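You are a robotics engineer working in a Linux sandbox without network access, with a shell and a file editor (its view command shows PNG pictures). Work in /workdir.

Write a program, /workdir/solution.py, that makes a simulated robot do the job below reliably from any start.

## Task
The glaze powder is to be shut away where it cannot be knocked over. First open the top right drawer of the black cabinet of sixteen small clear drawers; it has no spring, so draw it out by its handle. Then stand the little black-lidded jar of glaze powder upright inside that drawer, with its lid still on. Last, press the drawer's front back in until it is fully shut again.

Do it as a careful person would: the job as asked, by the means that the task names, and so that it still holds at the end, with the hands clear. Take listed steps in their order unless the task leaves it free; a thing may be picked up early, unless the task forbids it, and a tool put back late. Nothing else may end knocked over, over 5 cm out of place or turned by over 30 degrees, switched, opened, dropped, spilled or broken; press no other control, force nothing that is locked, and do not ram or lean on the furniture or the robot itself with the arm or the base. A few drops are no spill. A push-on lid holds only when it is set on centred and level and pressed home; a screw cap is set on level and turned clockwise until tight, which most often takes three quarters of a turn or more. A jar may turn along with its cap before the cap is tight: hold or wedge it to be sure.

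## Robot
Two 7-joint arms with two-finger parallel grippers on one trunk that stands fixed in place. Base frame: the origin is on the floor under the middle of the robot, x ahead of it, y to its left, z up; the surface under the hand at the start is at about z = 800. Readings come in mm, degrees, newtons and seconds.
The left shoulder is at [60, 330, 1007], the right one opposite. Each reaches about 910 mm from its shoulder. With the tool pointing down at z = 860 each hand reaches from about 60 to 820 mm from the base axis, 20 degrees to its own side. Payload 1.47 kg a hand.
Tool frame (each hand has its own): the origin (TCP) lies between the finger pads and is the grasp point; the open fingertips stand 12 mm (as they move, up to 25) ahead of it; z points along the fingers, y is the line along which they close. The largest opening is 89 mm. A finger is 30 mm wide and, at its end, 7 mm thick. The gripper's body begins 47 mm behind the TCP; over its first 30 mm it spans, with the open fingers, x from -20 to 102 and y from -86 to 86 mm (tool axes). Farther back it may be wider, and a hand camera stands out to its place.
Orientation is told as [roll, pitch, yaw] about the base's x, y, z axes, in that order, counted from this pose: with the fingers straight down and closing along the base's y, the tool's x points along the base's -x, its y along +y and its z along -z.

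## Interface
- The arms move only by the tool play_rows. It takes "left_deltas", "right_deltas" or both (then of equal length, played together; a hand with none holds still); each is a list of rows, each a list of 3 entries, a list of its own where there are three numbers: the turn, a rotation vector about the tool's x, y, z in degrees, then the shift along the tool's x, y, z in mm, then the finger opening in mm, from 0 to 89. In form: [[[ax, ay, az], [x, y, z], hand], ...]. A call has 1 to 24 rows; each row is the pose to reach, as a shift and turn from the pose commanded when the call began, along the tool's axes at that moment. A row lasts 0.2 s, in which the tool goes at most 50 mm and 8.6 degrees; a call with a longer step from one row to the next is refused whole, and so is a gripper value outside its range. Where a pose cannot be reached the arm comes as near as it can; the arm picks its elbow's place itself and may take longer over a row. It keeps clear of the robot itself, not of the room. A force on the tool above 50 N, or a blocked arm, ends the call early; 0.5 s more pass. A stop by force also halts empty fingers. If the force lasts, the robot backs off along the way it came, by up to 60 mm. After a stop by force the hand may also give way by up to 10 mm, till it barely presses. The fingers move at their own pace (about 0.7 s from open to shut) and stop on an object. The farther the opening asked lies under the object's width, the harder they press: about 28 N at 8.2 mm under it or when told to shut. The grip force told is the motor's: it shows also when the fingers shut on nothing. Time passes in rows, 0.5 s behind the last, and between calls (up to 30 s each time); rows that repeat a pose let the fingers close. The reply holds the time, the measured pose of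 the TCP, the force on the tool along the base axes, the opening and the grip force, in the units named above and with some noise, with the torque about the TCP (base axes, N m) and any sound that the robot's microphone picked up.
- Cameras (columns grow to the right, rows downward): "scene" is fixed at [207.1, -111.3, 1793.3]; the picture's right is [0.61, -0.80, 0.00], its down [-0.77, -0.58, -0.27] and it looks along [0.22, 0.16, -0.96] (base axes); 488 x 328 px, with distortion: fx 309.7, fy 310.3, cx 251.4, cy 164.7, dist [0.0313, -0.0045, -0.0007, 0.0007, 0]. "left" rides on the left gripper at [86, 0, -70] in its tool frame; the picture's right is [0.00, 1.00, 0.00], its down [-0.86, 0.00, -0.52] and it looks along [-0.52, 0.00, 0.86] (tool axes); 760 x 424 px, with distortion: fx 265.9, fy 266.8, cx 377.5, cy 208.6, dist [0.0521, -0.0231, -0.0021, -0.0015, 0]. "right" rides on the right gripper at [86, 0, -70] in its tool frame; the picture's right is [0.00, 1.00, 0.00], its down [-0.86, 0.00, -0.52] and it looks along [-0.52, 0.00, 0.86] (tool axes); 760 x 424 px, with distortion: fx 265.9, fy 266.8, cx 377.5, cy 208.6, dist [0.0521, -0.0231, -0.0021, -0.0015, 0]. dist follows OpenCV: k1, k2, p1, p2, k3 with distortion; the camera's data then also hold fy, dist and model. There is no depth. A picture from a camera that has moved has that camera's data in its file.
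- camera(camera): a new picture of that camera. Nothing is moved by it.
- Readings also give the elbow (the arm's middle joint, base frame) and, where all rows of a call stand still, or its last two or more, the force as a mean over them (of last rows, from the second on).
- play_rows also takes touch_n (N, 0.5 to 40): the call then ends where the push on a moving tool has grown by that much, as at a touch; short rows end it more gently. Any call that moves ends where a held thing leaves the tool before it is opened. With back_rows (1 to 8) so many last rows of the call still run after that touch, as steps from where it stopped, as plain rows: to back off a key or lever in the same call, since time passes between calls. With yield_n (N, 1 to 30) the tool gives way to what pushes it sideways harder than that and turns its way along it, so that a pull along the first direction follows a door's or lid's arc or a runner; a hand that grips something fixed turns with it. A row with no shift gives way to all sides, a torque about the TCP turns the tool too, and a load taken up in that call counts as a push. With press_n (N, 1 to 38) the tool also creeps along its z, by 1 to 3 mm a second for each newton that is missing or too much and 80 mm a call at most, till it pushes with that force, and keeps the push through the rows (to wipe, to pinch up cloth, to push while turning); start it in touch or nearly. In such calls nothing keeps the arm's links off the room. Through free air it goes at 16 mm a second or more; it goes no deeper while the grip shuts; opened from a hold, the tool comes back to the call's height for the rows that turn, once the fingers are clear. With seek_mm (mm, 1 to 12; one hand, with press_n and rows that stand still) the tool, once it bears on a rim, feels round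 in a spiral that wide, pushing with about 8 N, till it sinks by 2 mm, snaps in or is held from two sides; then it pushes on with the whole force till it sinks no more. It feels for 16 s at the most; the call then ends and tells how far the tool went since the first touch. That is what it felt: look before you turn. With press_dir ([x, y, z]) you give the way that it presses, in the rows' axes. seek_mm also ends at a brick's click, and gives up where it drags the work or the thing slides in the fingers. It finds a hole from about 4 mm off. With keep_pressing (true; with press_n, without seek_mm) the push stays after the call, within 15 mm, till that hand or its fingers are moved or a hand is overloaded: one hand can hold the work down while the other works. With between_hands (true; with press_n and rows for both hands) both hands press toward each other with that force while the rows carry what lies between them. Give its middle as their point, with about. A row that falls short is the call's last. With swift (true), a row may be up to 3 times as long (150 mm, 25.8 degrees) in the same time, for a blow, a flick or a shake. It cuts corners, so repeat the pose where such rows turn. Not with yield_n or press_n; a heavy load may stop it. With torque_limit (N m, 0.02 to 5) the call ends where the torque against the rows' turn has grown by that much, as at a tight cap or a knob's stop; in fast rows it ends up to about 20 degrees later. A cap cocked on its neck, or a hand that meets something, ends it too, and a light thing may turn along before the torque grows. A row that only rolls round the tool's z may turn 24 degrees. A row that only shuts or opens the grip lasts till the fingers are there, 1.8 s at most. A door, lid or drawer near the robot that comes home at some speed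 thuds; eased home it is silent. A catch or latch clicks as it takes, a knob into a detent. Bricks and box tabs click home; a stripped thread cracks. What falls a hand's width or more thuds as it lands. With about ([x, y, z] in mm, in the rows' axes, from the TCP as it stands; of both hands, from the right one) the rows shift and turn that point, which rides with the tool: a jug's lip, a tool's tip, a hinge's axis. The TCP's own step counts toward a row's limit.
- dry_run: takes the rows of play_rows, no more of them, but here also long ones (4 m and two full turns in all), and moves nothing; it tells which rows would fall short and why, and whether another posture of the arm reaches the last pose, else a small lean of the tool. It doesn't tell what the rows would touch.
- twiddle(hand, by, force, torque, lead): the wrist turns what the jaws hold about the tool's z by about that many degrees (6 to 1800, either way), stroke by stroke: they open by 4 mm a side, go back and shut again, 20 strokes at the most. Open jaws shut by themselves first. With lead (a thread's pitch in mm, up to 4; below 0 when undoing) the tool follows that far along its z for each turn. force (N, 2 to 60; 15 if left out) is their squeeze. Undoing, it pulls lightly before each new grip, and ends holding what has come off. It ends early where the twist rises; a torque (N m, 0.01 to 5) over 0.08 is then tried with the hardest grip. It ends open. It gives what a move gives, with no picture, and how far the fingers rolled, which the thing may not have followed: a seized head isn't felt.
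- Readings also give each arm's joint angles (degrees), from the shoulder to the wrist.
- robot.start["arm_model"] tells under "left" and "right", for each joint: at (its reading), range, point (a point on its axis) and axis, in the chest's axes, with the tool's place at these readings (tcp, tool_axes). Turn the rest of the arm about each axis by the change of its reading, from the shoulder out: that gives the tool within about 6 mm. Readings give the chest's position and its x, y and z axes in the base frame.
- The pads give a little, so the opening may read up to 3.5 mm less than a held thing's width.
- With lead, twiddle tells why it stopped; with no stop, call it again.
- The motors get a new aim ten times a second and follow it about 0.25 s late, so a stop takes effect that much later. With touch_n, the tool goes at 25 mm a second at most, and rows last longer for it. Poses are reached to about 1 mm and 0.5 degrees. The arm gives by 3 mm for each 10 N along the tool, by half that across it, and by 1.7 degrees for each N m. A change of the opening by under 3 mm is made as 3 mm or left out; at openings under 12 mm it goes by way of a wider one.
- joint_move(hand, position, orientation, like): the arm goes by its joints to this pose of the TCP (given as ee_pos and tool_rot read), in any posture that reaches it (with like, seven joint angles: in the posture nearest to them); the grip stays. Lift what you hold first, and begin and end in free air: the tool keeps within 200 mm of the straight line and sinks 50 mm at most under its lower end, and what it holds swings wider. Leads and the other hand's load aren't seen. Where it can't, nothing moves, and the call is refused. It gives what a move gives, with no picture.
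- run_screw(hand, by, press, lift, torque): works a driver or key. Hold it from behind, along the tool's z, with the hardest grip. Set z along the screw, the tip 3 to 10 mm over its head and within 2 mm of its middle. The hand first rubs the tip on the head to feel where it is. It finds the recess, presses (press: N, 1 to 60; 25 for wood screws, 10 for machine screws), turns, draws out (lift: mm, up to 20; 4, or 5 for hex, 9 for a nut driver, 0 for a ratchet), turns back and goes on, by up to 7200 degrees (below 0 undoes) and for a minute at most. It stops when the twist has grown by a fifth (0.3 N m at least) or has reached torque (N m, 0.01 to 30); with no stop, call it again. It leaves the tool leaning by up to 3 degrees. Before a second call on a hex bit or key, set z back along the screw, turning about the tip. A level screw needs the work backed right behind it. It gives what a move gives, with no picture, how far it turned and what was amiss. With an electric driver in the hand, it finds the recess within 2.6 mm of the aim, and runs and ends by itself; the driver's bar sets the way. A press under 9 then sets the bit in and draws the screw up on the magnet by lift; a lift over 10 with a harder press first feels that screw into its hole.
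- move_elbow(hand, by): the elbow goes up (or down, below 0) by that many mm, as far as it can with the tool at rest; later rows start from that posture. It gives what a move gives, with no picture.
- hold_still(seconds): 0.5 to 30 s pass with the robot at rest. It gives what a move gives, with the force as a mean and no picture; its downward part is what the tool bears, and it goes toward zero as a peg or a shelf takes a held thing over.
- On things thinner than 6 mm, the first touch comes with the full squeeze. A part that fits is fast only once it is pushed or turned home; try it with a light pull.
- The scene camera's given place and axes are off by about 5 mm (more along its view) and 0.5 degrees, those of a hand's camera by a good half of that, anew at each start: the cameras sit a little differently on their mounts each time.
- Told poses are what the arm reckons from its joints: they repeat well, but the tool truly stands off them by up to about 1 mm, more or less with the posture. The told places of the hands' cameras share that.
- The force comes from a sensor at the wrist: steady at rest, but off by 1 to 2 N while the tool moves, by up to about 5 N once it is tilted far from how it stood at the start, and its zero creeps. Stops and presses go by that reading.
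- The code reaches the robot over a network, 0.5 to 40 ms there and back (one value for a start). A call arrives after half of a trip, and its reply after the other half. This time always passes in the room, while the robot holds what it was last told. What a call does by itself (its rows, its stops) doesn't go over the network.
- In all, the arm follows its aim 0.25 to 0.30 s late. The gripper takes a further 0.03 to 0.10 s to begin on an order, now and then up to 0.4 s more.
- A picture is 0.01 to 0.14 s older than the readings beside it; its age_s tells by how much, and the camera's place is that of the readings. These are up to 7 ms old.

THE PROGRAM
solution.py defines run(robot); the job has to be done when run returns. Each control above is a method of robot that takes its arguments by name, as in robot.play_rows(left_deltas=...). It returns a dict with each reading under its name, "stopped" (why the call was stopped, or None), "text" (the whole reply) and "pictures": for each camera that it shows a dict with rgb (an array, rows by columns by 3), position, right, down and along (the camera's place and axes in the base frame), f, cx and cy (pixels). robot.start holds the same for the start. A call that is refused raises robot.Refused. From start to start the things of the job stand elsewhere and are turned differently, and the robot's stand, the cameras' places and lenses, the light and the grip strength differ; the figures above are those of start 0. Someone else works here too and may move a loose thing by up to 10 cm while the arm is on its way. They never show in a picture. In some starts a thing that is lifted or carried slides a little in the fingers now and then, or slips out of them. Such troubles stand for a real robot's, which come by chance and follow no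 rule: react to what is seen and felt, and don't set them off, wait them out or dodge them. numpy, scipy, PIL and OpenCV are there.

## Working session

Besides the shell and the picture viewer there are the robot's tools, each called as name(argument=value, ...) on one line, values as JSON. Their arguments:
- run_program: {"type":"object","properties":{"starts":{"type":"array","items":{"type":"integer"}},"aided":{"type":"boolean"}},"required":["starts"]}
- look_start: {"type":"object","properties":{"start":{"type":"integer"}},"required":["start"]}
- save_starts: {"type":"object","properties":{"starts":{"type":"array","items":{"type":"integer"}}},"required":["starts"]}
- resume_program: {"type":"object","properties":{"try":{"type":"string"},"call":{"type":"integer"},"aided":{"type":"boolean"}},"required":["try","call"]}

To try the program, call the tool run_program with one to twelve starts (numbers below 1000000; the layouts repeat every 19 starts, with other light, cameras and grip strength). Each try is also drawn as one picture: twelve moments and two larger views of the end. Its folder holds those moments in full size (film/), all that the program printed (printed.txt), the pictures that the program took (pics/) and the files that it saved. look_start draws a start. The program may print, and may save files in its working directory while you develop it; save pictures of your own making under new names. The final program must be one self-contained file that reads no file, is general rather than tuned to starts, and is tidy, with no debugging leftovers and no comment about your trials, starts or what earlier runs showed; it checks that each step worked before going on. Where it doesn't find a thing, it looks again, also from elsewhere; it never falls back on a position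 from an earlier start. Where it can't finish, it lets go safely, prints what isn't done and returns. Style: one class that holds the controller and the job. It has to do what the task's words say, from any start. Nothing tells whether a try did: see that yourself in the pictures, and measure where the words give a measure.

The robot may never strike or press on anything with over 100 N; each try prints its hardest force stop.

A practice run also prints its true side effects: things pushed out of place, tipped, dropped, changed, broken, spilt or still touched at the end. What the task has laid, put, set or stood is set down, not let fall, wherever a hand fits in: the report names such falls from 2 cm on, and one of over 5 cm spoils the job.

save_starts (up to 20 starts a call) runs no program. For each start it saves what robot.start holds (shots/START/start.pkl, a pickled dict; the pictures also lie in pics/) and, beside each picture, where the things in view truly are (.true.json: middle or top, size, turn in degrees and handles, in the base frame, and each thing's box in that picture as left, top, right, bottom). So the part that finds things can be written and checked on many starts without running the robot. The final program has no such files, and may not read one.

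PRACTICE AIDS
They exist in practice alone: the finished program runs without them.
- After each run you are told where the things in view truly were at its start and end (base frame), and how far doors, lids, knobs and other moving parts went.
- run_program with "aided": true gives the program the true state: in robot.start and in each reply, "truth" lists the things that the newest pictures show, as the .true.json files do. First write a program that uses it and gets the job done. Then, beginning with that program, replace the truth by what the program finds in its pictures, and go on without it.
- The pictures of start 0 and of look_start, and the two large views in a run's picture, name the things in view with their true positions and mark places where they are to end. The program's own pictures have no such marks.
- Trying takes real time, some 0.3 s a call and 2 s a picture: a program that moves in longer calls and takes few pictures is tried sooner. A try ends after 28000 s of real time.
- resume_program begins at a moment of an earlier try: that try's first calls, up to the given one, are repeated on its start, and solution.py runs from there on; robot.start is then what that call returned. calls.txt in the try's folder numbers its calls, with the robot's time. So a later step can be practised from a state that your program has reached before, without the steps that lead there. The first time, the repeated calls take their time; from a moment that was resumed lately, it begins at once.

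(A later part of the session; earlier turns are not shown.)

run_program(starts=[1,2,5,10,11,12], aided=true)

```text
start 1: the program ran to its end; ended at 53 s after 36 calls; force stops 0; side effects: none; picture: runs/004_start1/film.png
truly, at the start (base frame, mm): top right parts cabinet drawer middle [659.0, 24.0, 1048.0], slid to 0.0 (shut 0.0, open 125.0); glaze powder jar middle [400.0, -215.0, 824.0], turned -90.0 degrees; lid middle [400.0, -215.0, 845.0], turned -90.0 degrees; model door step middle [617.0, 216.0, 1035.0], turned -99.0 degrees; top third parts cabinet drawer middle [659.0, 121.0, 1048.0], slid to 0.0 (shut 0.0, open 125.0); model kerbstone middle [617.0, 24.0, 964.0], turned -82.0 degrees; top second parts cabinet drawer middle [659.0, 218.0, 1048.0], slid to 0.0 (shut 0.0, open 125.0); second right parts cabinet drawer middle [659.0, 24.0, 975.0], slid to 0.0 (shut 0.0, open 125.0); model plank middle [614.0, 121.0, 959.0], turned -95.0 degrees; model door step middle [660.0, 220.0, 1035.0], turned -83.0 degrees
truly, at the end (base frame, mm): top right parts cabinet drawer middle [659.0, 24.0, 1048.0], slid to -0.0 (shut 0.0, open 125.0); glaze powder jar middle [638.0, 25.0, 1055.0], turned -71.0 degrees; lid middle [638.0, 25.0, 1076.0], turned -71.0 degrees; model kerbstone middle [617.0, 24.0, 964.0], turned -82.0 degrees; top third parts cabinet drawer middle [659.0, 121.0, 1048.0], slid to 0.0 (shut 0.0, open 125.0); second right parts cabinet drawer middle [659.0, 24.0, 975.0], slid to 0.0 (shut 0.0, open 125.0); model plank middle [614.0, 121.0, 959.0], turned -95.0 degrees; model kerbstone middle [657.0, 24.0, 964.0], turned -96.0 degrees; model door step middle [617.0, 216.0, 1035.0], turned -99.0 degrees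; second third parts cabinet drawer middle [659.0, 121.0, 975.0], slid to 0.0 (shut 0.0, open 125.0); model plank middle [659.0, 124.0, 959.0], turned -90.0 degrees; top second parts cabinet drawer middle [659.0, 218.0, 1048.0], slid to 0.0 (shut 0.0, open 125.0); model door step middle [660.0, 220.0, 1035.0], turned -83.0 degrees; balsa strip middle [619.0, 24.0, 887.0], turned -83.0 degrees; third right parts cabinet drawer middle [659.0, 24.0, 902.0], slid to 0.0 (shut 0.0, open 125.0); cork tile middle [618.0, 218.0, 960.0], turned -97.0 degrees
truly, parts that move: top right parts cabinet drawer slides from 0 (shut) to 125 (open) mm: 0 at the start, 0 to 122.5 on the way, -0 at the end; top third parts cabinet drawer slides from 0 (shut) to 125 (open) mm: 0 at the start, 0 to 0 on the way, 0 at the end; top second parts cabinet drawer slides from 0 (shut) to 125 (open) mm: 0 at the start, 0 to 0 on the way, 0 at the end; second right parts cabinet drawer slides from 0 (shut) to 125 (open) mm: 0 at the start, 0 to 0 on the way, 0 at the end; top left parts cabinet drawer slides from 0 (shut) to 125 (open) mm: 0 at the start, 0 to 0 on the way, 0 at the end; second second parts cabinet drawer slides from 0 (shut) to 125 (open) mm: 0 at the start, 0 to 0 on the way, 0 at the end; second left parts cabinet drawer slides from 0 (shut) to 125 (open) mm: 0 at the start, 0 to 0 on the way, 0 at the end; second third parts cabinet drawer slides from 0 (shut) to 125 (open) mm: 0 at the start, 0 to 0 on the way, 0 at the end
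 -21.3] F [0.5, 0.3, 0.1] M [-0.05, 0.06, 0.0] w 36.5 g 27.7 q [57, -15, -38, 151, -18, 39, -125] | D 122.4 J [400.0, -215.0, 824.0] 0  
lift 26.5 [400.0, -214.4, 880.3] [-0.1, -3.0, -21.2] F [-0.1, 0.0, -0.7] M [0.0, -0.02, 0.0] w 36.5 g 27.7 q [56, -19, -36, 148, -19, 46, -125] | D 122.4 J [400.0, -214.0, 854.0] 0  
rise 27.9 [400.1, -216.0, 950.1] [0.2, -3.0, -0.1] F [0.5, 0.0, -0.1] M [0.0, 0.08, 0.0] w 36.5 g 27.9 q [60, -29, -38, 142, -21, 60, -144] | D 122.4 J [400.0, -216.0, 923.0] 0  
rise 29.5 [400.1, -214.0, 1049.8] [-0.1, -3.3, 0.0] F [-0.3, 0.3, -0.6] M [-0.05, -0.04, 0.0] w 36.5 g 28.4 q [60, -32, -32, 128, -18, 77, -144] | D 122.4 J [400.0, -214.0, 1023.0] 0  
rise 31.3 [399.7, -215.8, 1165.0] [-0.1, -3.0, 0.0] F [0.0, 0.3, -0.4] M [-0.05, 0.0, 0.0] w 36.5 g 28.1 q [63, -28, -30, 106, -15, 95, -146] | D 122.4 J [400.0, -216.0, 1138.0] 0  
carry 34.2 [515.7, 23.8, 1165.6] [0.0, -3.0, -0.1] F [0.2, 0.2, -0.3] M [-0.03, 0.02, 0.0] w 36.5 g 27.9 q [55, 30, -31, 47, 14, 104, -148] | D 122.4 J [516.0, 24.0, 1139.0] 0  
set 38.7 [515.7, 24.9, 1081.5] [-0.1, -3.0, -0.1] F [0.1, -0.2, 0.6] M [0.0, 0.02, 0.0] w 36.5 g 27.7 q [64, 22, -34, 74, 10, 85, -148] | D 122.0 J [516.0, 25.0, 1055.0] 0 in row 19 (right hand): the force on the tool changed by as much as was asked; the 
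open 40.4 [515.7, 24.9, 1081.5] [-0.1, -3.0, -0.1] F [-0.1, 0.0, 0.1] M [0.0, -0.01, 0.0] w 45.6 g 0.1 q [64, 22, -34, 74, 10, 85, -148] | D 122.0 J [516.0, 25.0, 1055.0] 0  
out 42.5 [515.6, 23.9, 1149.2] [0.1, -3.2, 0.4] F [-0.2, -0.1, -0.1] M [0.0, -0.03, 0.0] w 45.6 g 0.1 q [58, 26, -32, 55, 12, 99, -149] | D 122.0 J [516.0, 25.0, 1055.0] 0  
pre 44.0 [408.6, 23.2, 1146.5] [0.4, -28.1, -0.4] F [0.4, 0.1, 0.3] M [-0.04, 0.08, -0.01] w 0.0 g 15.0 q [81, -11, -23, 106, -30, 71, -115] | D 122.0 J [516.0, 25.0, 1055.0] 0  
pre2 45.4 [424.4, 24.1, 1096.1] [-0.2, -28.2, 0.0] F [0.2, 0.3, 0.1] M [-0.06, 0.05, -0.02] w 0.0 g 15.0 q [79, -9, -24, 112, -30, 63, -114] | D 122.0 J [516.0, 25.0, 1055.0] 0  
home 51.7 [560.1, 24.9, 1095.0] [-0.2, -28.2, 0.1] F [-0.8, -0.3, 0.1] M [-0.02, -0.01, -0.01] w 0.0 g 22.0 q [72, 11, -35, 93, -13, 56, -136] | D -0.0 J [638.0, 25.0, 1055.0] 0 in row 22 (right hand): the force on the tool changed by as much as was asked; the click
corner [ 585.55047453   24.9        1079.08543603]
away 52.9 [480.3, 24.5, 1135.2] [0.3, -27.7, 0.0] F [0.6, 0.0, -0.2] M [-0.01, 0.09, 0.0] w 0.0 g 14.7 q [78, -2, -30, 99, -23, 65, -125] | D -0.0 J [638.0, 25.0, 1055.0] 0

start 2: the program ran to its end; ended at 55 s after 36 calls; force stops 0; side effects: none; picture: runs/004_start2/film.png
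truly, at the start (base frame, mm): top right parts cabinet drawer middle [659.0, 24.0, 1048.0], slid to 0.0 (shut 0.0, open 125.0); glaze powder jar middle [525.0, -260.0, 824.0], turned -90.0 degrees; top right parts cabinet drawer inside top [660.0, 24.0, 1031.0], turned -90.0 degrees; model door step middle [617.0, 217.0, 1035.0], turned -99.0 degrees; top third parts cabinet drawer middle [659.0, 121.0, 1048.0], slid to 0.0 (shut 0.0, open 125.0); top second parts cabinet drawer middle [659.0, 218.0, 1048.0], slid to 0.0 (shut 0.0, open 125.0)
truly, at the end (base frame, mm): top right parts cabinet drawer middle [659.0, 24.0, 1048.0], slid to -0.0 (shut 0.0, open 125.0); glaze powder jar middle [638.0, 24.0, 1055.0], turned -52.0 degrees; top right parts cabinet drawer inside top [661.0, 24.0, 1031.0], turned -90.0 degrees; lid middle [638.0, 24.0, 1076.0], turned -52.0 degrees; model kerbstone middle [617.0, 24.0, 964.0], turned -82.0 degrees; top third parts cabinet drawer middle [659.0, 121.0, 1048.0], slid to 0.0 (shut 0.0, open 125.0); second right parts cabinet drawer middle [659.0, 24.0, 975.0], slid to 0.0 (shut 0.0, open 125.0); model plank middle [614.0, 121.0, 959.0], turned -95.0 degrees; model kerbstone middle [657.0, 24.0, 964.0], turned -96.0 degrees; model door step middle [617.0, 217.0, 1035.0], turned -99.0 degrees; second third parts cabinet drawer middle [659.0, 121.0, 975.0], slid to 0.0 (shut 0.0, open 125.0); model plank middle [659.0, 124.0, 959.0], turned -90.0 degrees; top second parts cabinet drawer middle [659.0, 218.0, 1048.0], slid to 0.0 (shut 0.0, open 125.0); model door step middle [660.0, 220.0, 1035.0], turned -83.0 degrees; balsa strip middle [619.0, 25.0, 887.0], turned -83.0 degrees; third right parts cabinet drawer middle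 [659.0, 24.0, 902.0], slid to 0.0 (shut 0.0, open 125.0)
truly, parts that move: top right parts cabinet drawer slides from 0 (shut) to 125 (open) mm: 0 at the start, 0 to 122.8 on the way, -0 at the end; top third parts cabinet drawer slides from 0 (shut) to 125 (open) mm: 0 at the start, 0 to 0 on the way, 0 at the end; top second parts cabinet drawer slides from 0 (shut) to 125 (open) mm: 0 at the start, 0 to 0 on the way, 0 at the end; top left parts cabinet drawer slides from 0 (shut) to 125 (open) mm: 0 at the start, 0 to 0 on the way, 0 at the end; second second parts cabinet drawer slides from 0 (shut) to 125 (open) mm: 0 at the start, 0 to 0 on the way, 0 at the end; second left parts cabinet drawer slides from 0 (shut) to 125 (open) mm: 0 at the start, 0 to 0 on the way, 0 at the end; second third parts cabinet drawer slides from 0 (shut) to 125 (open) mm: 0 at the start, 0 to 0 on the way, 0 at the end; second right parts cabinet drawer slides from 0 (shut) to 125 (open) mm: 0 at the start, 0 to 0 on the way, 0 at the end
] F [0.3, 0.2, 0.1] M [-0.03, 0.03, 0.0] w 36.7 g 27.9 q [58, 12, -50, 128, 12, 42, -148] | D 122.5 J [525.0, -260.0, 824.0] 0  
lift 26.6 [524.5, -259.9, 880.1] [0.1, -2.9, -31.3] F [0.1, 0.0, -0.3] M [-0.02, 0.02, -0.02] w 36.7 g 28.0 q [60, 8, -51, 127, 6, 46, -144] | D 122.5 J [524.0, -260.0, 853.0] 0  
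rise 28.1 [524.7, -259.7, 949.8] [-0.2, -3.3, -0.4] F [0.4, 0.1, -0.2] M [-0.02, 0.04, -0.01] w 36.3 g 28.4 q [58, -2, -49, 122, -2, 56, -169] | D 122.5 J [525.0, -260.0, 922.0] 2  
rise 30.0 [525.1, -259.9, 1050.7] [-0.1, -3.0, 0.3] F [0.0, -0.1, 0.1] M [-0.01, -0.02, -0.01] w 36.3 g 28.2 q [58, -6, -46, 108, -5, 73, -168] | D 122.5 J [525.0, -260.0, 1023.0] 1  
rise 31.8 [524.9, -260.3, 1164.1] [0.0, -3.2, -0.2] F [-0.3, 0.4, -0.3] M [-0.07, -0.04, -0.01] w 36.3 g 28.1 q [56, -2, -46, 87, -2, 92, -170] | D 122.5 J [525.0, -261.0, 1136.0] 2  
carry 34.7 [516.9, 23.3, 1167.0] [0.2, -2.9, 0.1] F [0.2, -0.4, -0.2] M [0.04, 0.01, -0.01] w 36.3 g 27.5 q [57, 31, -38, 46, 18, 105, -150] | D 122.5 J [517.0, 23.0, 1138.0] 2  
set 39.0 [514.9, 24.7, 1083.3] [0.2, -2.9, 0.1] F [-0.1, 0.1, 0.4] M [-0.04, 0.01, 0.0] w 36.3 g 28.1 q [69, 23, -41, 74, 14, 86, -150] | D 122.6 J [515.0, 24.0, 1055.0] 2 in row 19 (right hand): the force on the tool changed by as much as was asked; the 
open 40.6 [514.9, 24.7, 1083.4] [-0.2, -3.3, 0.1] F [0.0, 0.2, 0.1] M [-0.04, 0.0, 0.0] w 46.4 g 0.0 q [69, 23, -41, 74, 13, 86, -150] | D 122.6 J [515.0, 24.0, 1055.0] 0  
out 42.7 [515.0, 23.1, 1149.5] [0.1, -3.1, -0.1] F [0.2, 0.0, 0.1] M [0.0, 0.04, -0.01] w 46.4 g 0.1 q [62, 28, -39, 55, 16, 100, -150] | D 122.6 J [515.0, 24.0, 1055.0] 0  
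pre 44.2 [409.7, 24.7, 1146.9] [0.1, -28.0, -0.1] F [-0.3, 0.2, 0.4] M [-0.02, -0.02, -0.01] w 0.0 g 23.1 q [90, -11, -31, 105, -31, 72, -114] | D 122.6 J [515.0, 24.0, 1055.0] 0  
pre2 46.3 [424.3, 23.4, 1096.7] [0.1, -28.0, -0.1] F [-0.5, 0.1, 0.4] M [-0.02, -0.03, -0.01] w 0.0 g 22.3 q [92, -11, -35, 112, -33, 64, -113] | D 122.6 J [515.0, 24.0, 1055.0] 0  
home 52.7 [560.3, 24.6, 1095.2] [-0.1, -27.7, 0.1] F [-1.1, 0.0, 0.3] M [-0.05, -0.05, -0.01] w 0.0 g 21.8 q [78, 12, -42, 93, -10, 56, -137] | D -0.0 J [638.0, 24.0, 1055.0] 0 in row 22 (right hand): the force on the tool changed by as much as was asked; the click
corner [ 585.75047453   24.6        1079.28543603]
away 54.6 [480.3, 24.8, 1133.9] [-0.2, -28.2, 0.2] F [-0.6, 0.1, 0.5] M [-0.02, -0.03, -0.01] w 0.0 g 22.6 q [86, -2, -37, 99, -24, 65, -125] | D -0.0 J [638.0, 24.0, 1055.0] 0

start 5: the program ran to its end; ended at 54 s after 36 calls; force stops 0; side effects: none; picture: runs/004_start5/film.png
truly, at the start (base frame, mm): top right parts cabinet drawer middle [609.0, 24.0, 1048.0], slid to 0.0 (shut 0.0, open 125.0); glaze powder jar middle [430.0, -260.0, 824.0], turned -90.0 degrees; model door step middle [567.0, 216.0, 1035.0], turned -99.0 degrees; top third parts cabinet drawer middle [609.0, 121.0, 1048.0], slid to 0.0 (shut 0.0, open 125.0); top second parts cabinet drawer middle [609.0, 218.0, 1048.0], slid to 0.0 (shut 0.0, open 125.0); model door step middle [610.0, 220.0, 1035.0], turned -83.0 degrees; model plank middle [564.0, 121.0, 959.0], turned -95.0 degrees; model cobble middle [566.0, 315.0, 1036.0], turned -86.0 degrees; cork tile middle [568.0, 218.0, 960.0], turned -97.0 degrees; model kerbstone middle [567.0, 24.0, 964.0], turned -82.0 degrees; second third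 parts cabinet drawer middle [609.0, 121.0, 975.0], slid to 0.0 (shut 0.0, open 125.0); top left parts cabinet drawer middle [609.0, 315.0, 1048.0], slid to 0.0 (shut 0.0, open 125.0); second second parts cabinet drawer middle [609.0, 218.0, 975.0], slid to 0.0 (shut 0.0, open 125.0); second right parts cabinet drawer middle [609.0, 24.0, 975.0], slid to 0.0 (shut 0.0, open 125.0); model coping stone middle [565.0, 313.0, 962.0], turned -98.0 degrees; model floor tile middle [569.0, 124.0, 887.0], turned -89.0 degrees
truly, at the end (base frame, mm): top right parts cabinet drawer middle [609.0, 24.0, 1048.0], slid to -0.0 (shut 0.0, open 125.0); glaze powder jar middle [588.0, 25.0, 1055.0], turned -55.0 degrees; lid middle [588.0, 25.0, 1076.0], turned -55.0 degrees; model kerbstone middle [567.0, 24.0, 964.0], turned -82.0 degrees; top third parts cabinet drawer middle [609.0, 121.0, 1048.0], slid to 0.0 (shut 0.0, open 125.0); second right parts cabinet drawer middle [609.0, 24.0, 975.0], slid to 0.0 (shut 0.0, open 125.0); model plank middle [564.0, 121.0, 959.0], turned -95.0 degrees; model kerbstone middle [607.0, 24.0, 964.0], turned -96.0 degrees; model door step middle [567.0, 216.0, 1035.0], turned -99.0 degrees; second third parts cabinet drawer middle [609.0, 121.0, 975.0], slid to 0.0 (shut 0.0, open 125.0); model plank middle [609.0, 124.0, 959.0], turned -90.0 degrees; top second parts cabinet drawer middle [609.0, 218.0, 1048.0], slid to 0.0 (shut 0.0, open 125.0); model door step middle [610.0, 220.0, 1035.0], turned -83.0 degrees; balsa strip middle [569.0, 24.0, 887.0], turned -83.0 degrees; model cobble middle [566.0, 315.0, 1036.0], turned -86.0 degrees; third right parts cabinet drawer middle [609.0, 24.0, 902.0], slid to 0.0 (shut 0.0, open 125.0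)
truly, parts that move: top right parts cabinet drawer slides from 0 (shut) to 125 (open) mm: 0 at the start, 0 to 122.5 on the way, -0 at the end; top third parts cabinet drawer slides from 0 (shut) to 125 (open) mm: 0 at the start, 0 to 0 on the way, 0 at the end; top second parts cabinet drawer slides from 0 (shut) to 125 (open) mm: 0 at the start, 0 to 0 on the way, 0 at the end; second third parts cabinet drawer slides from 0 (shut) to 125 (open) mm: 0 at the start, 0 to 0 on the way, 0 at the end; top left parts cabinet drawer slides from 0 (shut) to 125 (open) mm: 0 at the start, 0 to 0 on the way, 0 at the end; second second parts cabinet drawer slides from 0 (shut) to 125 (open) mm: 0 at the start, 0 to 0 on the way, 0 at the end; second right parts cabinet drawer slides from 0 (shut) to 125 (open) mm: 0 at the start, 0 to 0 on the way, 0 at the end; second left parts cabinet drawer slides from 0 (shut) to 125 (open) mm: 0 at the start, 0 to 0 on the way, 0 at the end
1, -29.1] F [0.0, 0.2, 0.4] M [-0.01, -0.03, 0.0] w 36.7 g 28.2 q [55, -10, -44, 145, -10, 42, -133] | D 122.5 J [430.0, -260.0, 824.0] 0  
lift 27.6 [430.1, -260.2, 880.5] [0.1, 0.0, -29.1] F [-0.1, -0.1, -0.6] M [0.02, -0.01, -0.01] w 36.5 g 27.8 q [53, -14, -42, 144, -13, 48, -130] | D 122.5 J [430.0, -260.0, 852.0] 0  
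rise 29.2 [429.8, -259.4, 950.2] [-0.1, -0.1, -0.3] F [0.1, 0.1, -0.3] M [-0.02, 0.01, 0.0] w 36.5 g 27.7 q [58, -24, -44, 137, -18, 62, -154] | D 122.5 J [429.0, -259.0, 921.0] 0  
rise 30.8 [430.0, -259.8, 1049.0] [0.1, 0.1, 0.2] F [0.2, 0.1, -0.4] M [-0.02, 0.04, -0.01] w 36.5 g 27.7 q [58, -27, -38, 123, -16, 79, -154] | D 122.5 J [430.0, -259.0, 1021.0] 0  
rise 32.5 [429.6, -259.4, 1165.5] [0.0, 0.1, 0.2] F [0.1, -0.2, -0.6] M [0.03, 0.01, 0.0] w 36.5 g 28.1 q [59, -22, -36, 101, -13, 97, -157] | D 122.5 J [429.0, -259.0, 1136.0] 0  
carry 35.5 [467.5, 22.1, 1165.1] [-0.1, -0.4, -0.3] F [0.3, -0.1, -0.2] M [-0.01, 0.04, 0.01] w 36.5 g 28.2 q [63, 20, -32, 61, 10, 102, -145] | D 122.5 J [467.0, 23.0, 1136.0] 0  
set 40.0 [465.8, 24.1, 1083.8] [0.0, 0.1, -0.3] F [0.1, 0.2, 0.4] M [-0.01, 0.01, 0.0] w 36.5 g 28.1 q [66, 14, -30, 82, 7, 86, -143] | D 122.3 J [465.0, 25.0, 1055.0] 0 in row 19 (right hand): the force on the tool changed by as much as was asked; the 
open 41.6 [465.8, 24.1, 1083.8] [0.0, 0.1, -0.3] F [-0.2, -0.1, -0.2] M [0.02, -0.03, 0.0] w 46.3 g 0.1 q [66, 14, -30, 82, 7, 86, -143] | D 122.3 J [465.0, 25.0, 1055.0] 0  
out 43.6 [465.0, 24.6, 1149.9] [0.1, 0.1, 0.2] F [0.4, -0.1, -0.3] M [0.01, 0.05, -0.01] w 46.3 g 0.1 q [62, 18, -29, 66, 9, 98, -144] | D 122.3 J [465.0, 25.0, 1055.0] 0  
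pre 45.2 [359.4, 23.4, 1145.9] [0.0, -28.3, 0.1] F [0.2, -0.4, 0.1] M [0.04, 0.03, 0.02] w 0.0 g 22.6 q [78, -15, -14, 110, -30, 74, -110] | D 122.3 J [465.0, 25.0, 1055.0] 0  
pre2 46.6 [373.7, 24.2, 1095.9] [0.0, -27.6, 0.1] F [0.2, -0.4, 0.5] M [0.04, 0.07, 0.03] w 0.0 g 23.0 q [80, -14, -18, 116, -31, 66, -109] | D 122.3 J [465.0, 25.0, 1055.0] 0  
home 53.0 [510.8, 23.6, 1096.9] [-0.1, -28.1, 0.1] F [-1.3, -0.7, 0.5] M [0.05, 0.03, 0.02] w 0.0 g 21.8 q [71, 3, -27, 101, -22, 58, -127] | D -0.0 J [588.0, 25.0, 1055.0] 0 in row 22 (right hand): the force on the tool changed by as much as was asked; the click
corner [ 536.25047453   23.6        1080.98543603]
away 54.2 [430.4, 23.7, 1136.4] [0.0, -28.2, 0.2] F [0.2, -0.3, 0.4] M [0.04, 0.07, 0.01] w 0.0 g 22.8 q [75, -8, -20, 105, -28, 68, -118] | D -0.0 J [588.0, 25.0, 1055.0] 0

start 10: the program ran to its end; ended at 52 s after 36 calls; force stops 0; side effects: none; picture: runs/004_start10/film.png
truly, at the start (base frame, mm): top right parts cabinet drawer middle [659.0, 24.0, 1048.0], slid to 0.0 (shut 0.0, open 125.0); glaze powder jar middle [366.0, -260.0, 824.0], turned -90.0 degrees; top right parts cabinet drawer inside top [661.0, 24.0, 1031.0], turned -90.0 degrees; model door step middle [617.0, 216.0, 1035.0], turned -99.0 degrees; lid middle [366.0, -260.0, 845.0], turned -90.0 degrees; top third parts cabinet drawer middle [659.0, 121.0, 1048.0], slid to 0.0 (shut 0.0, open 125.0); top second parts cabinet drawer middle [659.0, 218.0, 1048.0], slid to 0.0 (shut 0.0, open 125.0); model plank middle [614.0, 121.0, 959.0], turned -95.0 degrees; model kerbstone middle [617.0, 24.0, 964.0], turned -82.0 degrees; model door step middle [660.0, 220.0, 1035.0], turned -83.0 degrees; model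 cobble middle [616.0, 315.0, 1036.0], turned -86.0 degrees; cork tile middle [618.0, 218.0, 960.0], turned -97.0 degrees
truly, at the end (base frame, mm): top right parts cabinet drawer middle [659.0, 24.0, 1048.0], slid to -0.0 (shut 0.0, open 125.0); glaze powder jar middle [636.0, 25.0, 1055.0], turned -56.0 degrees; top right parts cabinet drawer inside top [661.0, 24.0, 1031.0], turned -90.0 degrees; lid middle [636.0, 25.0, 1076.0], turned -56.0 degrees; model kerbstone middle [617.0, 24.0, 964.0], turned -82.0 degrees; top third parts cabinet drawer middle [659.0, 121.0, 1048.0], slid to 0.0 (shut 0.0, open 125.0); second right parts cabinet drawer middle [659.0, 24.0, 975.0], slid to 0.0 (shut 0.0, open 125.0); model plank middle [614.0, 121.0, 959.0], turned -95.0 degrees; model kerbstone middle [657.0, 24.0, 964.0], turned -96.0 degrees; model door step middle [617.0, 216.0, 1035.0], turned -99.0 degrees; second third parts cabinet drawer middle [659.0, 121.0, 975.0], slid to 0.0 (shut 0.0, open 125.0); model plank middle [659.0, 124.0, 959.0], turned -90.0 degrees; top second parts cabinet drawer middle [659.0, 218.0, 1048.0], slid to 0.0 (shut 0.0, open 125.0); model door step middle [660.0, 220.0, 1035.0], turned -83.0 degrees; balsa strip middle [619.0, 24.0, 887.0], turned -83.0 degrees; third right parts cabinet drawer middle [659.0, 24.0, 902.0], slid to 0.0 (shut 0.0, open 125.0)
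truly, parts that move: top right parts cabinet drawer slides from 0 (shut) to 125 (open) mm: 0 at the start, 0 to 122.4 on the way, -0 at the end; top third parts cabinet drawer slides from 0 (shut) to 125 (open) mm: 0 at the start, 0 to 0 on the way, 0 at the end; top second parts cabinet drawer slides from 0 (shut) to 125 (open) mm: 0 at the start, 0 to 0 on the way, 0 at the end; top left parts cabinet drawer slides from 0 (shut) to 125 (open) mm: 0 at the start, 0 to 0 on the way, 0 at the end; second second parts cabinet drawer slides from 0 (shut) to 125 (open) mm: 0 at the start, 0 to 0 on the way, 0 at the end; second left parts cabinet drawer slides from 0 (shut) to 125 (open) mm: 0 at the start, 0 to 0 on the way, 0 at the end; second third parts cabinet drawer slides from 0 (shut) to 125 (open) mm: 0 at the start, 0 to 0 on the way, 0 at the end; second right parts cabinet drawer slides from 0 (shut) to 125 (open) mm: 0 at the start, 0 to 0 on the way, 0 at the end
8, -27.2] F [0.0, 0.0, 0.2] M [0.02, 0.01, 0.0] w 36.9 g 27.7 q [58, -30, -47, 158, -33, 46, -114] | D 122.4 J [366.0, -260.0, 824.0] 0  
lift 26.1 [365.6, -259.8, 880.1] [0.0, -3.2, -26.9] F [0.1, -0.2, -0.2] M [0.02, 0.01, 0.0] w 36.9 g 28.2 q [57, -34, -44, 156, -32, 53, -114] | D 122.4 J [365.0, -259.0, 852.0] 0  
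rise 27.5 [365.8, -260.1, 951.1] [0.2, -3.4, 0.0] F [0.1, 0.0, -0.1] M [-0.01, 0.01, 0.01] w 36.9 g 27.4 q [62, -46, -42, 148, -32, 69, -138] | D 122.4 J [365.0, -260.0, 923.0] 0  
rise 29.0 [366.2, -258.8, 1049.1] [-0.1, -3.0, -0.1] F [0.0, 0.0, -0.2] M [0.0, 0.01, 0.0] w 36.9 g 27.6 q [64, -46, -35, 134, -26, 84, -140] | D 122.4 J [365.0, -259.0, 1021.0] 0  
rise 30.8 [365.9, -260.1, 1165.7] [-0.1, -3.0, -0.1] F [-0.2, 0.0, -0.3] M [0.0, -0.04, 0.0] w 36.9 g 27.9 q [66, -39, -30, 112, -21, 100, -143] | D 122.4 J [365.0, -260.0, 1137.0] 0  
carry 33.9 [515.4, 23.9, 1164.8] [0.0, -3.2, 0.2] F [0.0, -0.1, 0.1] M [0.02, 0.01, -0.01] w 36.5 g 27.5 q [59, 30, -38, 48, 17, 104, -150] | D 122.4 J [514.0, 24.0, 1136.0] 1  
set 38.1 [515.4, 24.6, 1083.4] [0.0, -3.2, 0.3] F [0.2, 0.0, 0.7] M [0.0, 0.07, 0.0] w 36.5 g 28.0 q [69, 23, -42, 74, 14, 86, -151] | D 122.3 J [514.0, 25.0, 1055.0] 1 in row 18 (right hand): the force on the tool changed by as much as was asked; the 
open 39.7 [515.4, 24.6, 1083.4] [0.0, -3.1, 0.3] F [0.0, 0.2, 0.0] M [-0.03, 0.0, 0.0] w 46.4 g 0.1 q [69, 23, -42, 74, 14, 86, -151] | D 122.3 J [514.0, 25.0, 1055.0] 0  
out 41.6 [514.9, 23.9, 1149.5] [0.0, -3.2, -0.3] F [0.1, 0.2, 0.0] M [-0.04, 0.02, -0.01] w 46.4 g 0.0 q [62, 28, -39, 55, 16, 100, -150] | D 122.3 J [514.0, 25.0, 1055.0] 0  
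pre 43.0 [408.9, 24.0, 1146.8] [0.2, -27.8, -0.1] F [-0.3, 0.3, 0.2] M [-0.08, -0.03, -0.02] w 0.0 g 22.1 q [90, -12, -31, 105, -31, 72, -114] | D 122.3 J [514.0, 25.0, 1055.0] 0  
pre2 44.4 [425.5, 23.4, 1096.1] [-0.2, -28.0, 0.0] F [-0.3, 0.5, 0.7] M [-0.09, 0.0, -0.03] w 0.0 g 22.5 q [93, -10, -36, 112, -33, 64, -113] | D 122.3 J [514.0, 25.0, 1055.0] 0  
home 50.7 [560.4, 24.7, 1095.3] [-0.2, -28.0, 0.1] F [-0.8, 0.0, 0.4] M [-0.05, -0.01, 0.0] w 0.0 g 21.8 q [79, 13, -43, 93, -10, 56, -137] | D -0.0 J [636.0, 25.0, 1055.0] 0 in row 22 (right hand): the force on the tool changed by as much as was asked; the click
corner [ 585.85047453   24.7        1079.38543603]
away 51.9 [479.9, 24.5, 1135.1] [0.2, -28.2, 0.0] F [-0.2, 0.5, 0.2] M [-0.1, -0.01, -0.03] w 0.0 g 22.7 q [87, -2, -38, 99, -24, 65, -124] | D -0.0 J [636.0, 25.0, 1055.0] 0

start 11: the program ran to its end; ended at 54 s after 36 calls; force stops 0; side effects: none; picture: runs/004_start11/film.png
truly, at the start (base frame, mm): top right parts cabinet drawer middle [659.0, 24.0, 1048.0], slid to 0.0 (shut 0.0, open 125.0); glaze powder jar middle [400.0, -295.0, 824.0], turned -90.0 degrees; lid middle [400.0, -295.0, 845.0], turned -90.0 degrees; model door step middle [617.0, 217.0, 1035.0], turned -99.0 degrees; model kerbstone middle [617.0, 24.0, 964.0], turned -82.0 degrees; top third parts cabinet drawer middle [659.0, 121.0, 1048.0], slid to 0.0 (shut 0.0, open 125.0); second right parts cabinet drawer middle [659.0, 24.0, 975.0], slid to 0.0 (shut 0.0, open 125.0); record board middle [430.0, -155.0, 801.0], turned -86.0 degrees; top second parts cabinet drawer middle [659.0, 218.0, 1048.0], slid to 0.0 (shut 0.0, open 125.0); model plank middle [614.0, 121.0, 959.0], turned -95.0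 degrees; model door step middle [660.0, 220.0, 1035.0], turned -83.0 degrees
truly, at the end (base frame, mm): top right parts cabinet drawer middle [659.0, 24.0, 1048.0], slid to -0.0 (shut 0.0, open 125.0); glaze powder jar middle [637.0, 23.0, 1055.0], turned -56.0 degrees; top right parts cabinet drawer inside top [661.0, 24.0, 1031.0], turned -90.0 degrees; lid middle [637.0, 23.0, 1076.0], turned -56.0 degrees; model kerbstone middle [617.0, 24.0, 964.0], turned -82.0 degrees; top third parts cabinet drawer middle [659.0, 121.0, 1048.0], slid to 0.0 (shut 0.0, open 125.0); second right parts cabinet drawer middle [659.0, 24.0, 975.0], slid to 0.0 (shut 0.0, open 125.0); model plank middle [614.0, 121.0, 959.0], turned -95.0 degrees; model kerbstone middle [657.0, 24.0, 964.0], turned -96.0 degrees; model door step middle [617.0, 217.0, 1035.0], turned -99.0 degrees; second third parts cabinet drawer middle [659.0, 121.0, 975.0], slid to 0.0 (shut 0.0, open 125.0); model plank middle [659.0, 124.0, 959.0], turned -90.0 degrees; top second parts cabinet drawer middle [659.0, 218.0, 1048.0], slid to 0.0 (shut 0.0, open 125.0); model door step middle [660.0, 220.0, 1035.0], turned -83.0 degrees; balsa strip middle [619.0, 25.0, 887.0], turned -83.0 degrees; third right parts cabinet drawer middle [659.0, 24.0, 902.0], slid to 0.0 (shut 0.0, open 125.0)
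truly, parts that move: top right parts cabinet drawer slides from 0 (shut) to 125 (open) mm: 0 at the start, 0 to 121.9 on the way, -0 at the end; top third parts cabinet drawer slides from 0 (shut) to 125 (open) mm: 0 at the start, 0 to 0 on the way, 0 at the end; second right parts cabinet drawer slides from 0 (shut) to 125 (open) mm: 0 at the start, 0 to 0 on the way, 0 at the end; top second parts cabinet drawer slides from 0 (shut) to 125 (open) mm: 0 at the start, 0 to 0 on the way, 0 at the end; top left parts cabinet drawer slides from 0 (shut) to 125 (open) mm: 0 at the start, 0 to 0 on the way, 0 at the end; second second parts cabinet drawer slides from 0 (shut) to 125 (open) mm: 0 at the start, 0 to 0 on the way, 0 at the end; second left parts cabinet drawer slides from 0 (shut) to 125 (open) mm: 0 at the start, 0 to 0 on the way, 0 at the end; second third parts cabinet drawer slides from 0 (shut) to 125 (open) mm: 0 at the start, 0 to 0 on the way, 0 at the end
.2, 0.0] M [0.04, -0.02, -0.01] w 36.8 g 20.9 q [59, -24, -54, 153, -33, 44, -114] | D 121.9 J [400.0, -294.0, 824.0] 0  
lift 26.8 [399.5, -295.5, 879.9] [0.2, -3.1, -34.0] F [-0.1, -0.2, -0.4] M [0.04, -0.02, 0.0] w 36.8 g 21.1 q [57, -30, -50, 151, -32, 51, -114] | D 121.9 J [399.0, -295.0, 854.0] 0  
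rise 28.3 [400.9, -294.1, 950.8] [-0.2, -2.9, -0.1] F [0.2, -0.2, -0.1] M [0.05, 0.03, 0.0] w 36.8 g 21.5 q [63, -42, -49, 143, -34, 68, -145] | D 121.9 J [400.0, -294.0, 924.0] 1  
rise 29.9 [399.6, -296.3, 1050.1] [0.0, -3.2, -0.3] F [0.1, -0.1, 0.0] M [0.04, 0.01, 0.01] w 36.8 g 21.1 q [64, -44, -41, 130, -29, 84, -146] | D 121.9 J [399.0, -296.0, 1024.0] 0  
rise 31.9 [399.7, -295.3, 1164.6] [0.1, -3.3, 0.2] F [0.0, -0.2, -0.5] M [0.06, -0.01, -0.01] w 36.8 g 21.3 q [66, -37, -36, 109, -23, 99, -150] | D 121.9 J [399.0, -295.0, 1138.0] 0  
carry 35.3 [515.4, 24.4, 1165.1] [0.3, -3.0, 0.2] F [0.0, -0.3, -0.6] M [0.05, 0.0, 0.0] w 36.8 g 21.2 q [59, 31, -40, 48, 19, 104, -151] | D 121.9 J [515.0, 24.0, 1139.0] 1  
set 39.9 [515.8, 23.0, 1081.1] [-0.2, -3.2, -0.3] F [-0.1, -0.1, 0.2] M [0.01, -0.03, -0.01] w 36.8 g 20.6 q [71, 24, -44, 74, 15, 85, -151] | D 121.2 J [515.0, 23.0, 1055.0] 0 in row 20 (right hand): the force on the tool changed by as much as was asked; the 
open 41.5 [515.8, 22.9, 1081.2] [-0.2, -3.2, -0.3] F [-0.2, -0.2, -0.2] M [0.05, -0.03, 0.0] w 46.0 g 0.1 q [71, 24, -44, 74, 15, 85, -151] | D 121.2 J [515.0, 23.0, 1055.0] 0  
out 43.5 [515.1, 23.9, 1149.7] [0.3, -3.0, 0.2] F [-0.4, 0.1, 0.1] M [0.0, -0.05, -0.01] w 46.0 g 0.0 q [63, 28, -42, 55, 18, 100, -151] | D 121.2 J [515.0, 23.0, 1055.0] 0  
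pre 45.0 [408.8, 24.9, 1146.4] [0.0, -28.0, -0.2] F [-0.4, 0.1, -0.1] M [0.0, -0.06, 0.0] w 0.0 g 15.1 q [97, -12, -36, 105, -33, 73, -113] | D 121.2 J [515.0, 23.0, 1055.0] 0  
pre2 46.4 [424.7, 23.8, 1095.6] [-0.2, -27.9, 0.2] F [-0.4, 0.3, -0.5] M [-0.03, -0.09, -0.03] w 0.0 g 15.3 q [95, -11, -38, 112, -33, 64, -112] | D 121.2 J [515.0, 23.0, 1055.0] 0  
home 52.9 [560.5, 23.7, 1095.9] [-0.2, -27.9, 0.2] F [-1.0, 0.0, -0.3] M [0.01, -0.06, 0.0] w 0.0 g 15.2 q [83, 14, -48, 93, -8, 56, -139] | D -0.0 J [637.0, 23.0, 1055.0] 0 in row 22 (right hand): the force on the tool changed by as much as was asked; the click
corner [ 585.95047453   23.7        1079.98543603]
away 54.0 [480.8, 23.8, 1135.8] [0.0, -28.4, 0.1] F [-0.2, 0.1, -0.1] M [-0.02, -0.03, -0.01] w 0.0 g 15.8 q [93, -2, -44, 99, -25, 65, -124] | D -0.0 J [637.0, 23.0, 1055.0] 0

start 12: the program ran to its end; ended at 53 s after 36 calls; force stops 0; side effects: none; picture: runs/004_start12/film.png
truly, at the start (base frame, mm): top right parts cabinet drawer middle [709.0, 24.0, 1048.0], slid to 0.0 (shut 0.0, open 125.0); glaze powder jar middle [450.0, -153.0, 824.0], turned -90.0 degrees; top right parts cabinet drawer inside top [710.0, 24.0, 1031.0], turned -90.0 degrees; model door step middle [667.0, 217.0, 1035.0], turned -99.0 degrees; top third parts cabinet drawer middle [709.0, 121.0, 1048.0], slid to 0.0 (shut 0.0, open 125.0); lid middle [450.0, -153.0, 845.0], turned -90.0 degrees; top second parts cabinet drawer middle [709.0, 218.0, 1048.0], slid to 0.0 (shut 0.0, open 125.0); model plank middle [664.0, 121.0, 959.0], turned -95.0 degrees; model door step middle [710.0, 220.0, 1035.0], turned -83.0 degrees; model cobble middle [666.0, 315.0, 1036.0], turned -86.0 degrees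; model kerbstone middle [667.0, 24.0, 964.0], turned -82.0 degrees; cork tile middle [668.0, 218.0, 960.0], turned -97.0 degrees; second third parts cabinet drawer middle [709.0, 121.0, 975.0], slid to 0.0 (shut 0.0, open 125.0); model plank middle [709.0, 124.0, 959.0], turned -90.0 degrees; second right parts cabinet drawer middle [709.0, 24.0, 975.0], slid to 0.0 (shut 0.0, open 125.0); top left parts cabinet drawer middle [709.0, 315.0, 1048.0], slid to 0.0 (shut 0.0, open 125.0)
truly, at the end (base frame, mm): top right parts cabinet drawer middle [709.0, 24.0, 1048.0], slid to -0.0 (shut 0.0, open 125.0); glaze powder jar middle [687.0, 23.0, 1055.0], turned -75.0 degrees; top right parts cabinet drawer inside top [711.0, 24.0, 1031.0], turned -90.0 degrees; lid middle [687.0, 23.0, 1076.0], turned -75.0 degrees; model kerbstone middle [667.0, 24.0, 964.0], turned -82.0 degrees; top third parts cabinet drawer middle [709.0, 121.0, 1048.0], slid to 0.0 (shut 0.0, open 125.0); second right parts cabinet drawer middle [709.0, 24.0, 975.0], slid to 0.0 (shut 0.0, open 125.0); model plank middle [664.0, 121.0, 959.0], turned -95.0 degrees; model kerbstone middle [707.0, 24.0, 964.0], turned -96.0 degrees; model door step middle [667.0, 217.0, 1035.0], turned -99.0 degrees; second third parts cabinet drawer middle [709.0, 121.0, 975.0], slid to 0.0 (shut 0.0, open 125.0); model plank middle [709.0, 124.0, 959.0], turned -90.0 degrees; top second parts cabinet drawer middle [709.0, 218.0, 1048.0], slid to 0.0 (shut 0.0, open 125.0); model door step middle [710.0, 220.0, 1035.0], turned -83.0 degrees; balsa strip middle [669.0, 25.0, 887.0], turned -83.0 degrees; third right parts cabinet drawer middle [709.0, 24.0, 902.0], slid to 0.0 (shut 0.0, open 125.0)
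truly, parts that move: top right parts cabinet drawer slides from 0 (shut) to 125 (open) mm: 0 at the start, 0 to 121.6 on the way, -0 at the end; top third parts cabinet drawer slides from 0 (shut) to 125 (open) mm: 0 at the start, 0 to 0 on the way, 0 at the end; top second parts cabinet drawer slides from 0 (shut) to 125 (open) mm: 0 at the start, 0 to 0 on the way, 0 at the end; second third parts cabinet drawer slides from 0 (shut) to 125 (open) mm: 0 at the start, 0 to 0 on the way, 0 at the end; second right parts cabinet drawer slides from 0 (shut) to 125 (open) mm: 0 at the start, 0 to 0 on the way, 0 at the end; top left parts cabinet drawer slides from 0 (shut) to 125 (open) mm: 0 at the start, 0 to 0 on the way, 0 at the end; second second parts cabinet drawer slides from 0 (shut) to 125 (open) mm: 0 at the start, 0 to 0 on the way, 0 at the end; second left parts cabinet drawer slides from 0 (shut) to 125 (open) mm: 0 at the start, 0 to 0 on the way, 0 at the end
 [-0.05, -0.03, 0.0] w 36.7 g 28.0 q [68, -3, -42, 144, -21, 30, -120] | D 121.5 J [450.0, -153.0, 824.0] 0  
lift 26.0 [450.3, -152.9, 880.2] [0.0, -13.1, -15.7] F [-0.3, 0.2, -1.0] M [-0.05, -0.05, -0.01] w 36.7 g 28.5 q [68, -8, -40, 142, -24, 37, -119] | D 121.5 J [450.0, -154.0, 853.0] 0  
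rise 27.5 [449.8, -153.0, 949.9] [0.2, -13.2, -0.1] F [0.1, 0.6, -0.8] M [-0.08, 0.0, -0.02] w 36.7 g 27.9 q [71, -20, -42, 138, -26, 48, -134] | D 121.5 J [449.0, -154.0, 923.0] 0  
rise 30.0 [449.9, -153.4, 1050.0] [-0.3, -13.0, 0.5] F [-0.2, 0.8, -1.1] M [-0.11, -0.05, -0.03] w 36.7 g 28.2 q [70, -24, -36, 125, -24, 66, -137] | D 121.5 J [449.0, -155.0, 1023.0] 1  
rise 31.8 [449.4, -154.0, 1164.8] [0.3, -13.1, -0.1] F [0.0, 0.7, -1.2] M [-0.09, -0.02, -0.02] w 36.7 g 28.2 q [72, -22, -34, 105, -20, 83, -140] | D 121.5 J [449.0, -155.0, 1138.0] 0  
carry 34.1 [566.8, 23.5, 1165.5] [-0.2, -13.1, -0.1] F [0.1, 0.2, -0.3] M [-0.03, 0.01, -0.01] w 36.7 g 28.3 q [58, 30, -37, 50, 12, 92, -151] | D 121.5 J [566.0, 23.0, 1139.0] 0  
set 38.6 [565.7, 24.4, 1081.3] [0.0, -13.1, -0.1] F [0.3, 0.3, -0.1] M [-0.05, 0.01, -0.01] w 36.7 g 27.6 q [67, 24, -39, 76, 8, 74, -150] | D 121.2 J [565.0, 23.0, 1055.0] 0 in row 20 (right hand): the force on the tool changed by as much as was asked; the 
open 40.2 [565.7, 24.4, 1081.3] [0.0, -13.1, -0.1] F [0.1, 0.5, -0.4] M [-0.08, -0.01, -0.01] w 46.0 g 0.0 q [67, 24, -39, 76, 8, 74, -150] | D 121.2 J [565.0, 23.0, 1055.0] 0  
out 42.1 [565.3, 23.9, 1150.0] [0.0, -13.2, -0.2] F [0.0, 0.8, -0.8] M [-0.11, -0.03, -0.03] w 46.0 g 0.0 q [61, 28, -37, 58, 10, 88, -151] | D 121.2 J [565.0, 23.0, 1055.0] 0  
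pre 43.3 [459.1, 23.2, 1146.0] [0.2, -28.1, 0.2] F [0.7, 1.0, -0.6] M [-0.12, 0.05, -0.06] w 0.0 g 19.8 q [86, -5, -34, 100, -26, 68, -122] | D 121.2 J [565.0, 23.0, 1055.0] 0  
pre2 44.8 [473.8, 24.0, 1095.2] [-0.1, -27.8, 0.1] F [0.3, 0.8, -0.9] M [-0.12, -0.01, -0.06] w 0.0 g 20.7 q [84, -3, -35, 106, -26, 60, -122] | D 121.2 J [565.0, 23.0, 1055.0] 0  
home 51.2 [609.9, 24.0, 1096.7] [-0.1, -27.8, 0.1] F [-0.3, 0.6, -1.0] M [-0.11, 0.0, -0.05] w 0.0 g 22.2 q [69, 22, -40, 82, -2, 57, -145] | D -0.0 J [687.0, 23.0, 1055.0] 0 in row 22 (right hand): the force on the tool changed by as much as was asked; the click
corner [ 635.35047453   24.         1080.78543603]
away 52.5 [529.8, 24.2, 1136.2] [0.1, -28.3, 0.1] F [0.6, 1.0, -0.9] M [-0.13, 0.02, -0.07] w 0.0 g 20.2 q [80, 6, -39, 92, -16, 62, -133] | D -0.0 J [687.0, 23.0, 1055.0] 0
```

```bash
cd /workdir/runs; for s in 1 5 11; do sed -n 4,9p 004_start$s/printed.txt | cut -c1-140; done; head -1 004_start5/printed.txt | cut -c1-150
```

```text
touch 7.6 [562.6, 27.0, 1068.6] [0.2, -30.0, 0.0] F [-0.3, 0.3, 0.0] M [-0.03, 0.04, -0.03] w 72.1 g 0.0 q [58, 10, -19, 98, -20, 51, -130] 
corner [ 585.09038106   27.         1059.64551733]
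back 8.6 [558.4, 27.1, 1068.6] [0.2, -29.9, 0.0] F [0.0, 0.1, 0.0] M [-0.02, 0.0, -0.01] w 72.1 g 0.0 q [59, 9, -19, 99, -21, 51, -129] | D 
grip 10.8 [558.2, 24.1, 1068.9] [0.0, -29.9, -0.1] F [0.8, -1.5, -0.1] M [0.15, 0.01, 0.44] w 55.6 g 27.6 q [59, 9, -19, 99, -21, 51, -129] 
pull 14.6 [436.8, 24.5, 1068.1] [0.1, -30.0, -0.1] F [0.4, -0.3, 0.2] M [0.19, 0.02, 0.35] w 55.6 g 27.9 q [64, -7, -12, 116, -31, 56, -114]
open 16.0 [436.7, 24.8, 1068.4] [0.0, -30.0, -0.1] F [0.0, 0.0, 0.1] M [0.0, 0.01, 0.0] w 71.6 g 0.0 q [64, -7, -12, 116, -30, 56, -114] | D
touch 7.8 [513.3, 27.4, 1070.3] [0.2, -30.3, -0.2] F [-0.5, 0.1, 0.5] M [0.04, 0.06, 0.0] w 72.0 g 0.1 q [60, 3, -16, 106, -26, 52, -123] | 
corner [ 535.79038106   27.4        1061.34551733]
back 8.8 [509.3, 27.7, 1069.0] [-0.3, -29.8, 0.1] F [0.1, -0.2, 0.3] M [0.02, 0.04, 0.01] w 72.0 g 0.0 q [60, 2, -16, 106, -26, 53, -123] | 
grip 11.2 [508.9, 24.0, 1069.8] [-0.7, -29.7, -0.2] F [-0.1, -3.8, 0.4] M [-0.07, 0.04, -0.21] w 55.7 g 28.4 q [60, 2, -15, 106, -26, 53, -1
pull 14.9 [387.5, 24.4, 1069.7] [-0.6, -29.8, -0.2] F [-0.2, -3.7, 0.6] M [-0.16, 0.1, -0.25] w 55.7 g 28.1 q [65, -12, -6, 120, -31, 60, -1
open 16.7 [387.1, 24.4, 1069.6] [-0.6, -29.8, -0.2] F [0.4, -0.5, 0.7] M [0.07, 0.11, 0.03] w 72.0 g 0.0 q [65, -12, -6, 120, -31, 60, -108]
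touch 7.6 [562.9, 27.1, 1069.6] [0.0, -30.3, 0.0] F [-0.6, -0.1, 0.1] M [0.03, -0.03, -0.01] w 72.0 g 0.3 q [64, 10, -25, 98, -19, 50, -130]
corner [ 585.39038106   27.1        1060.64551733]
back 8.6 [559.0, 27.5, 1069.7] [0.5, -30.0, -0.2] F [0.3, 0.1, -0.1] M [-0.01, 0.02, -0.02] w 72.0 g 0.0 q [64, 10, -25, 99, -19, 50, -130] 
grip 10.6 [558.3, 24.5, 1070.1] [0.0, -29.8, -0.3] F [0.6, -2.4, 0.0] M [0.16, -0.03, 0.38] w 55.5 g 21.1 q [64, 10, -25, 99, -19, 51, -130]
pull 14.3 [437.5, 24.4, 1070.1] [0.0, -29.8, -0.4] F [0.4, -1.3, 0.1] M [0.47, -0.04, 0.52] w 55.5 g 20.9 q [70, -7, -17, 116, -31, 56, -113
open 16.1 [437.3, 24.9, 1070.6] [0.0, -29.8, -0.4] F [0.0, -0.4, 0.1] M [0.06, 0.0, 0.03] w 72.0 g 0.0 q [70, -7, -17, 115, -31, 57, -113] |
park 1.8 [450.3, 249.7, 1289.6] [0.2, 0.1, 10.2] F [0.1, 0.0, -0.1] M [-0.02, 0.02, 0.0] w 88.8 g 0.0 q [45, 3, -36, 57, 2, 120, -160] | D 0.0 J [430.
```

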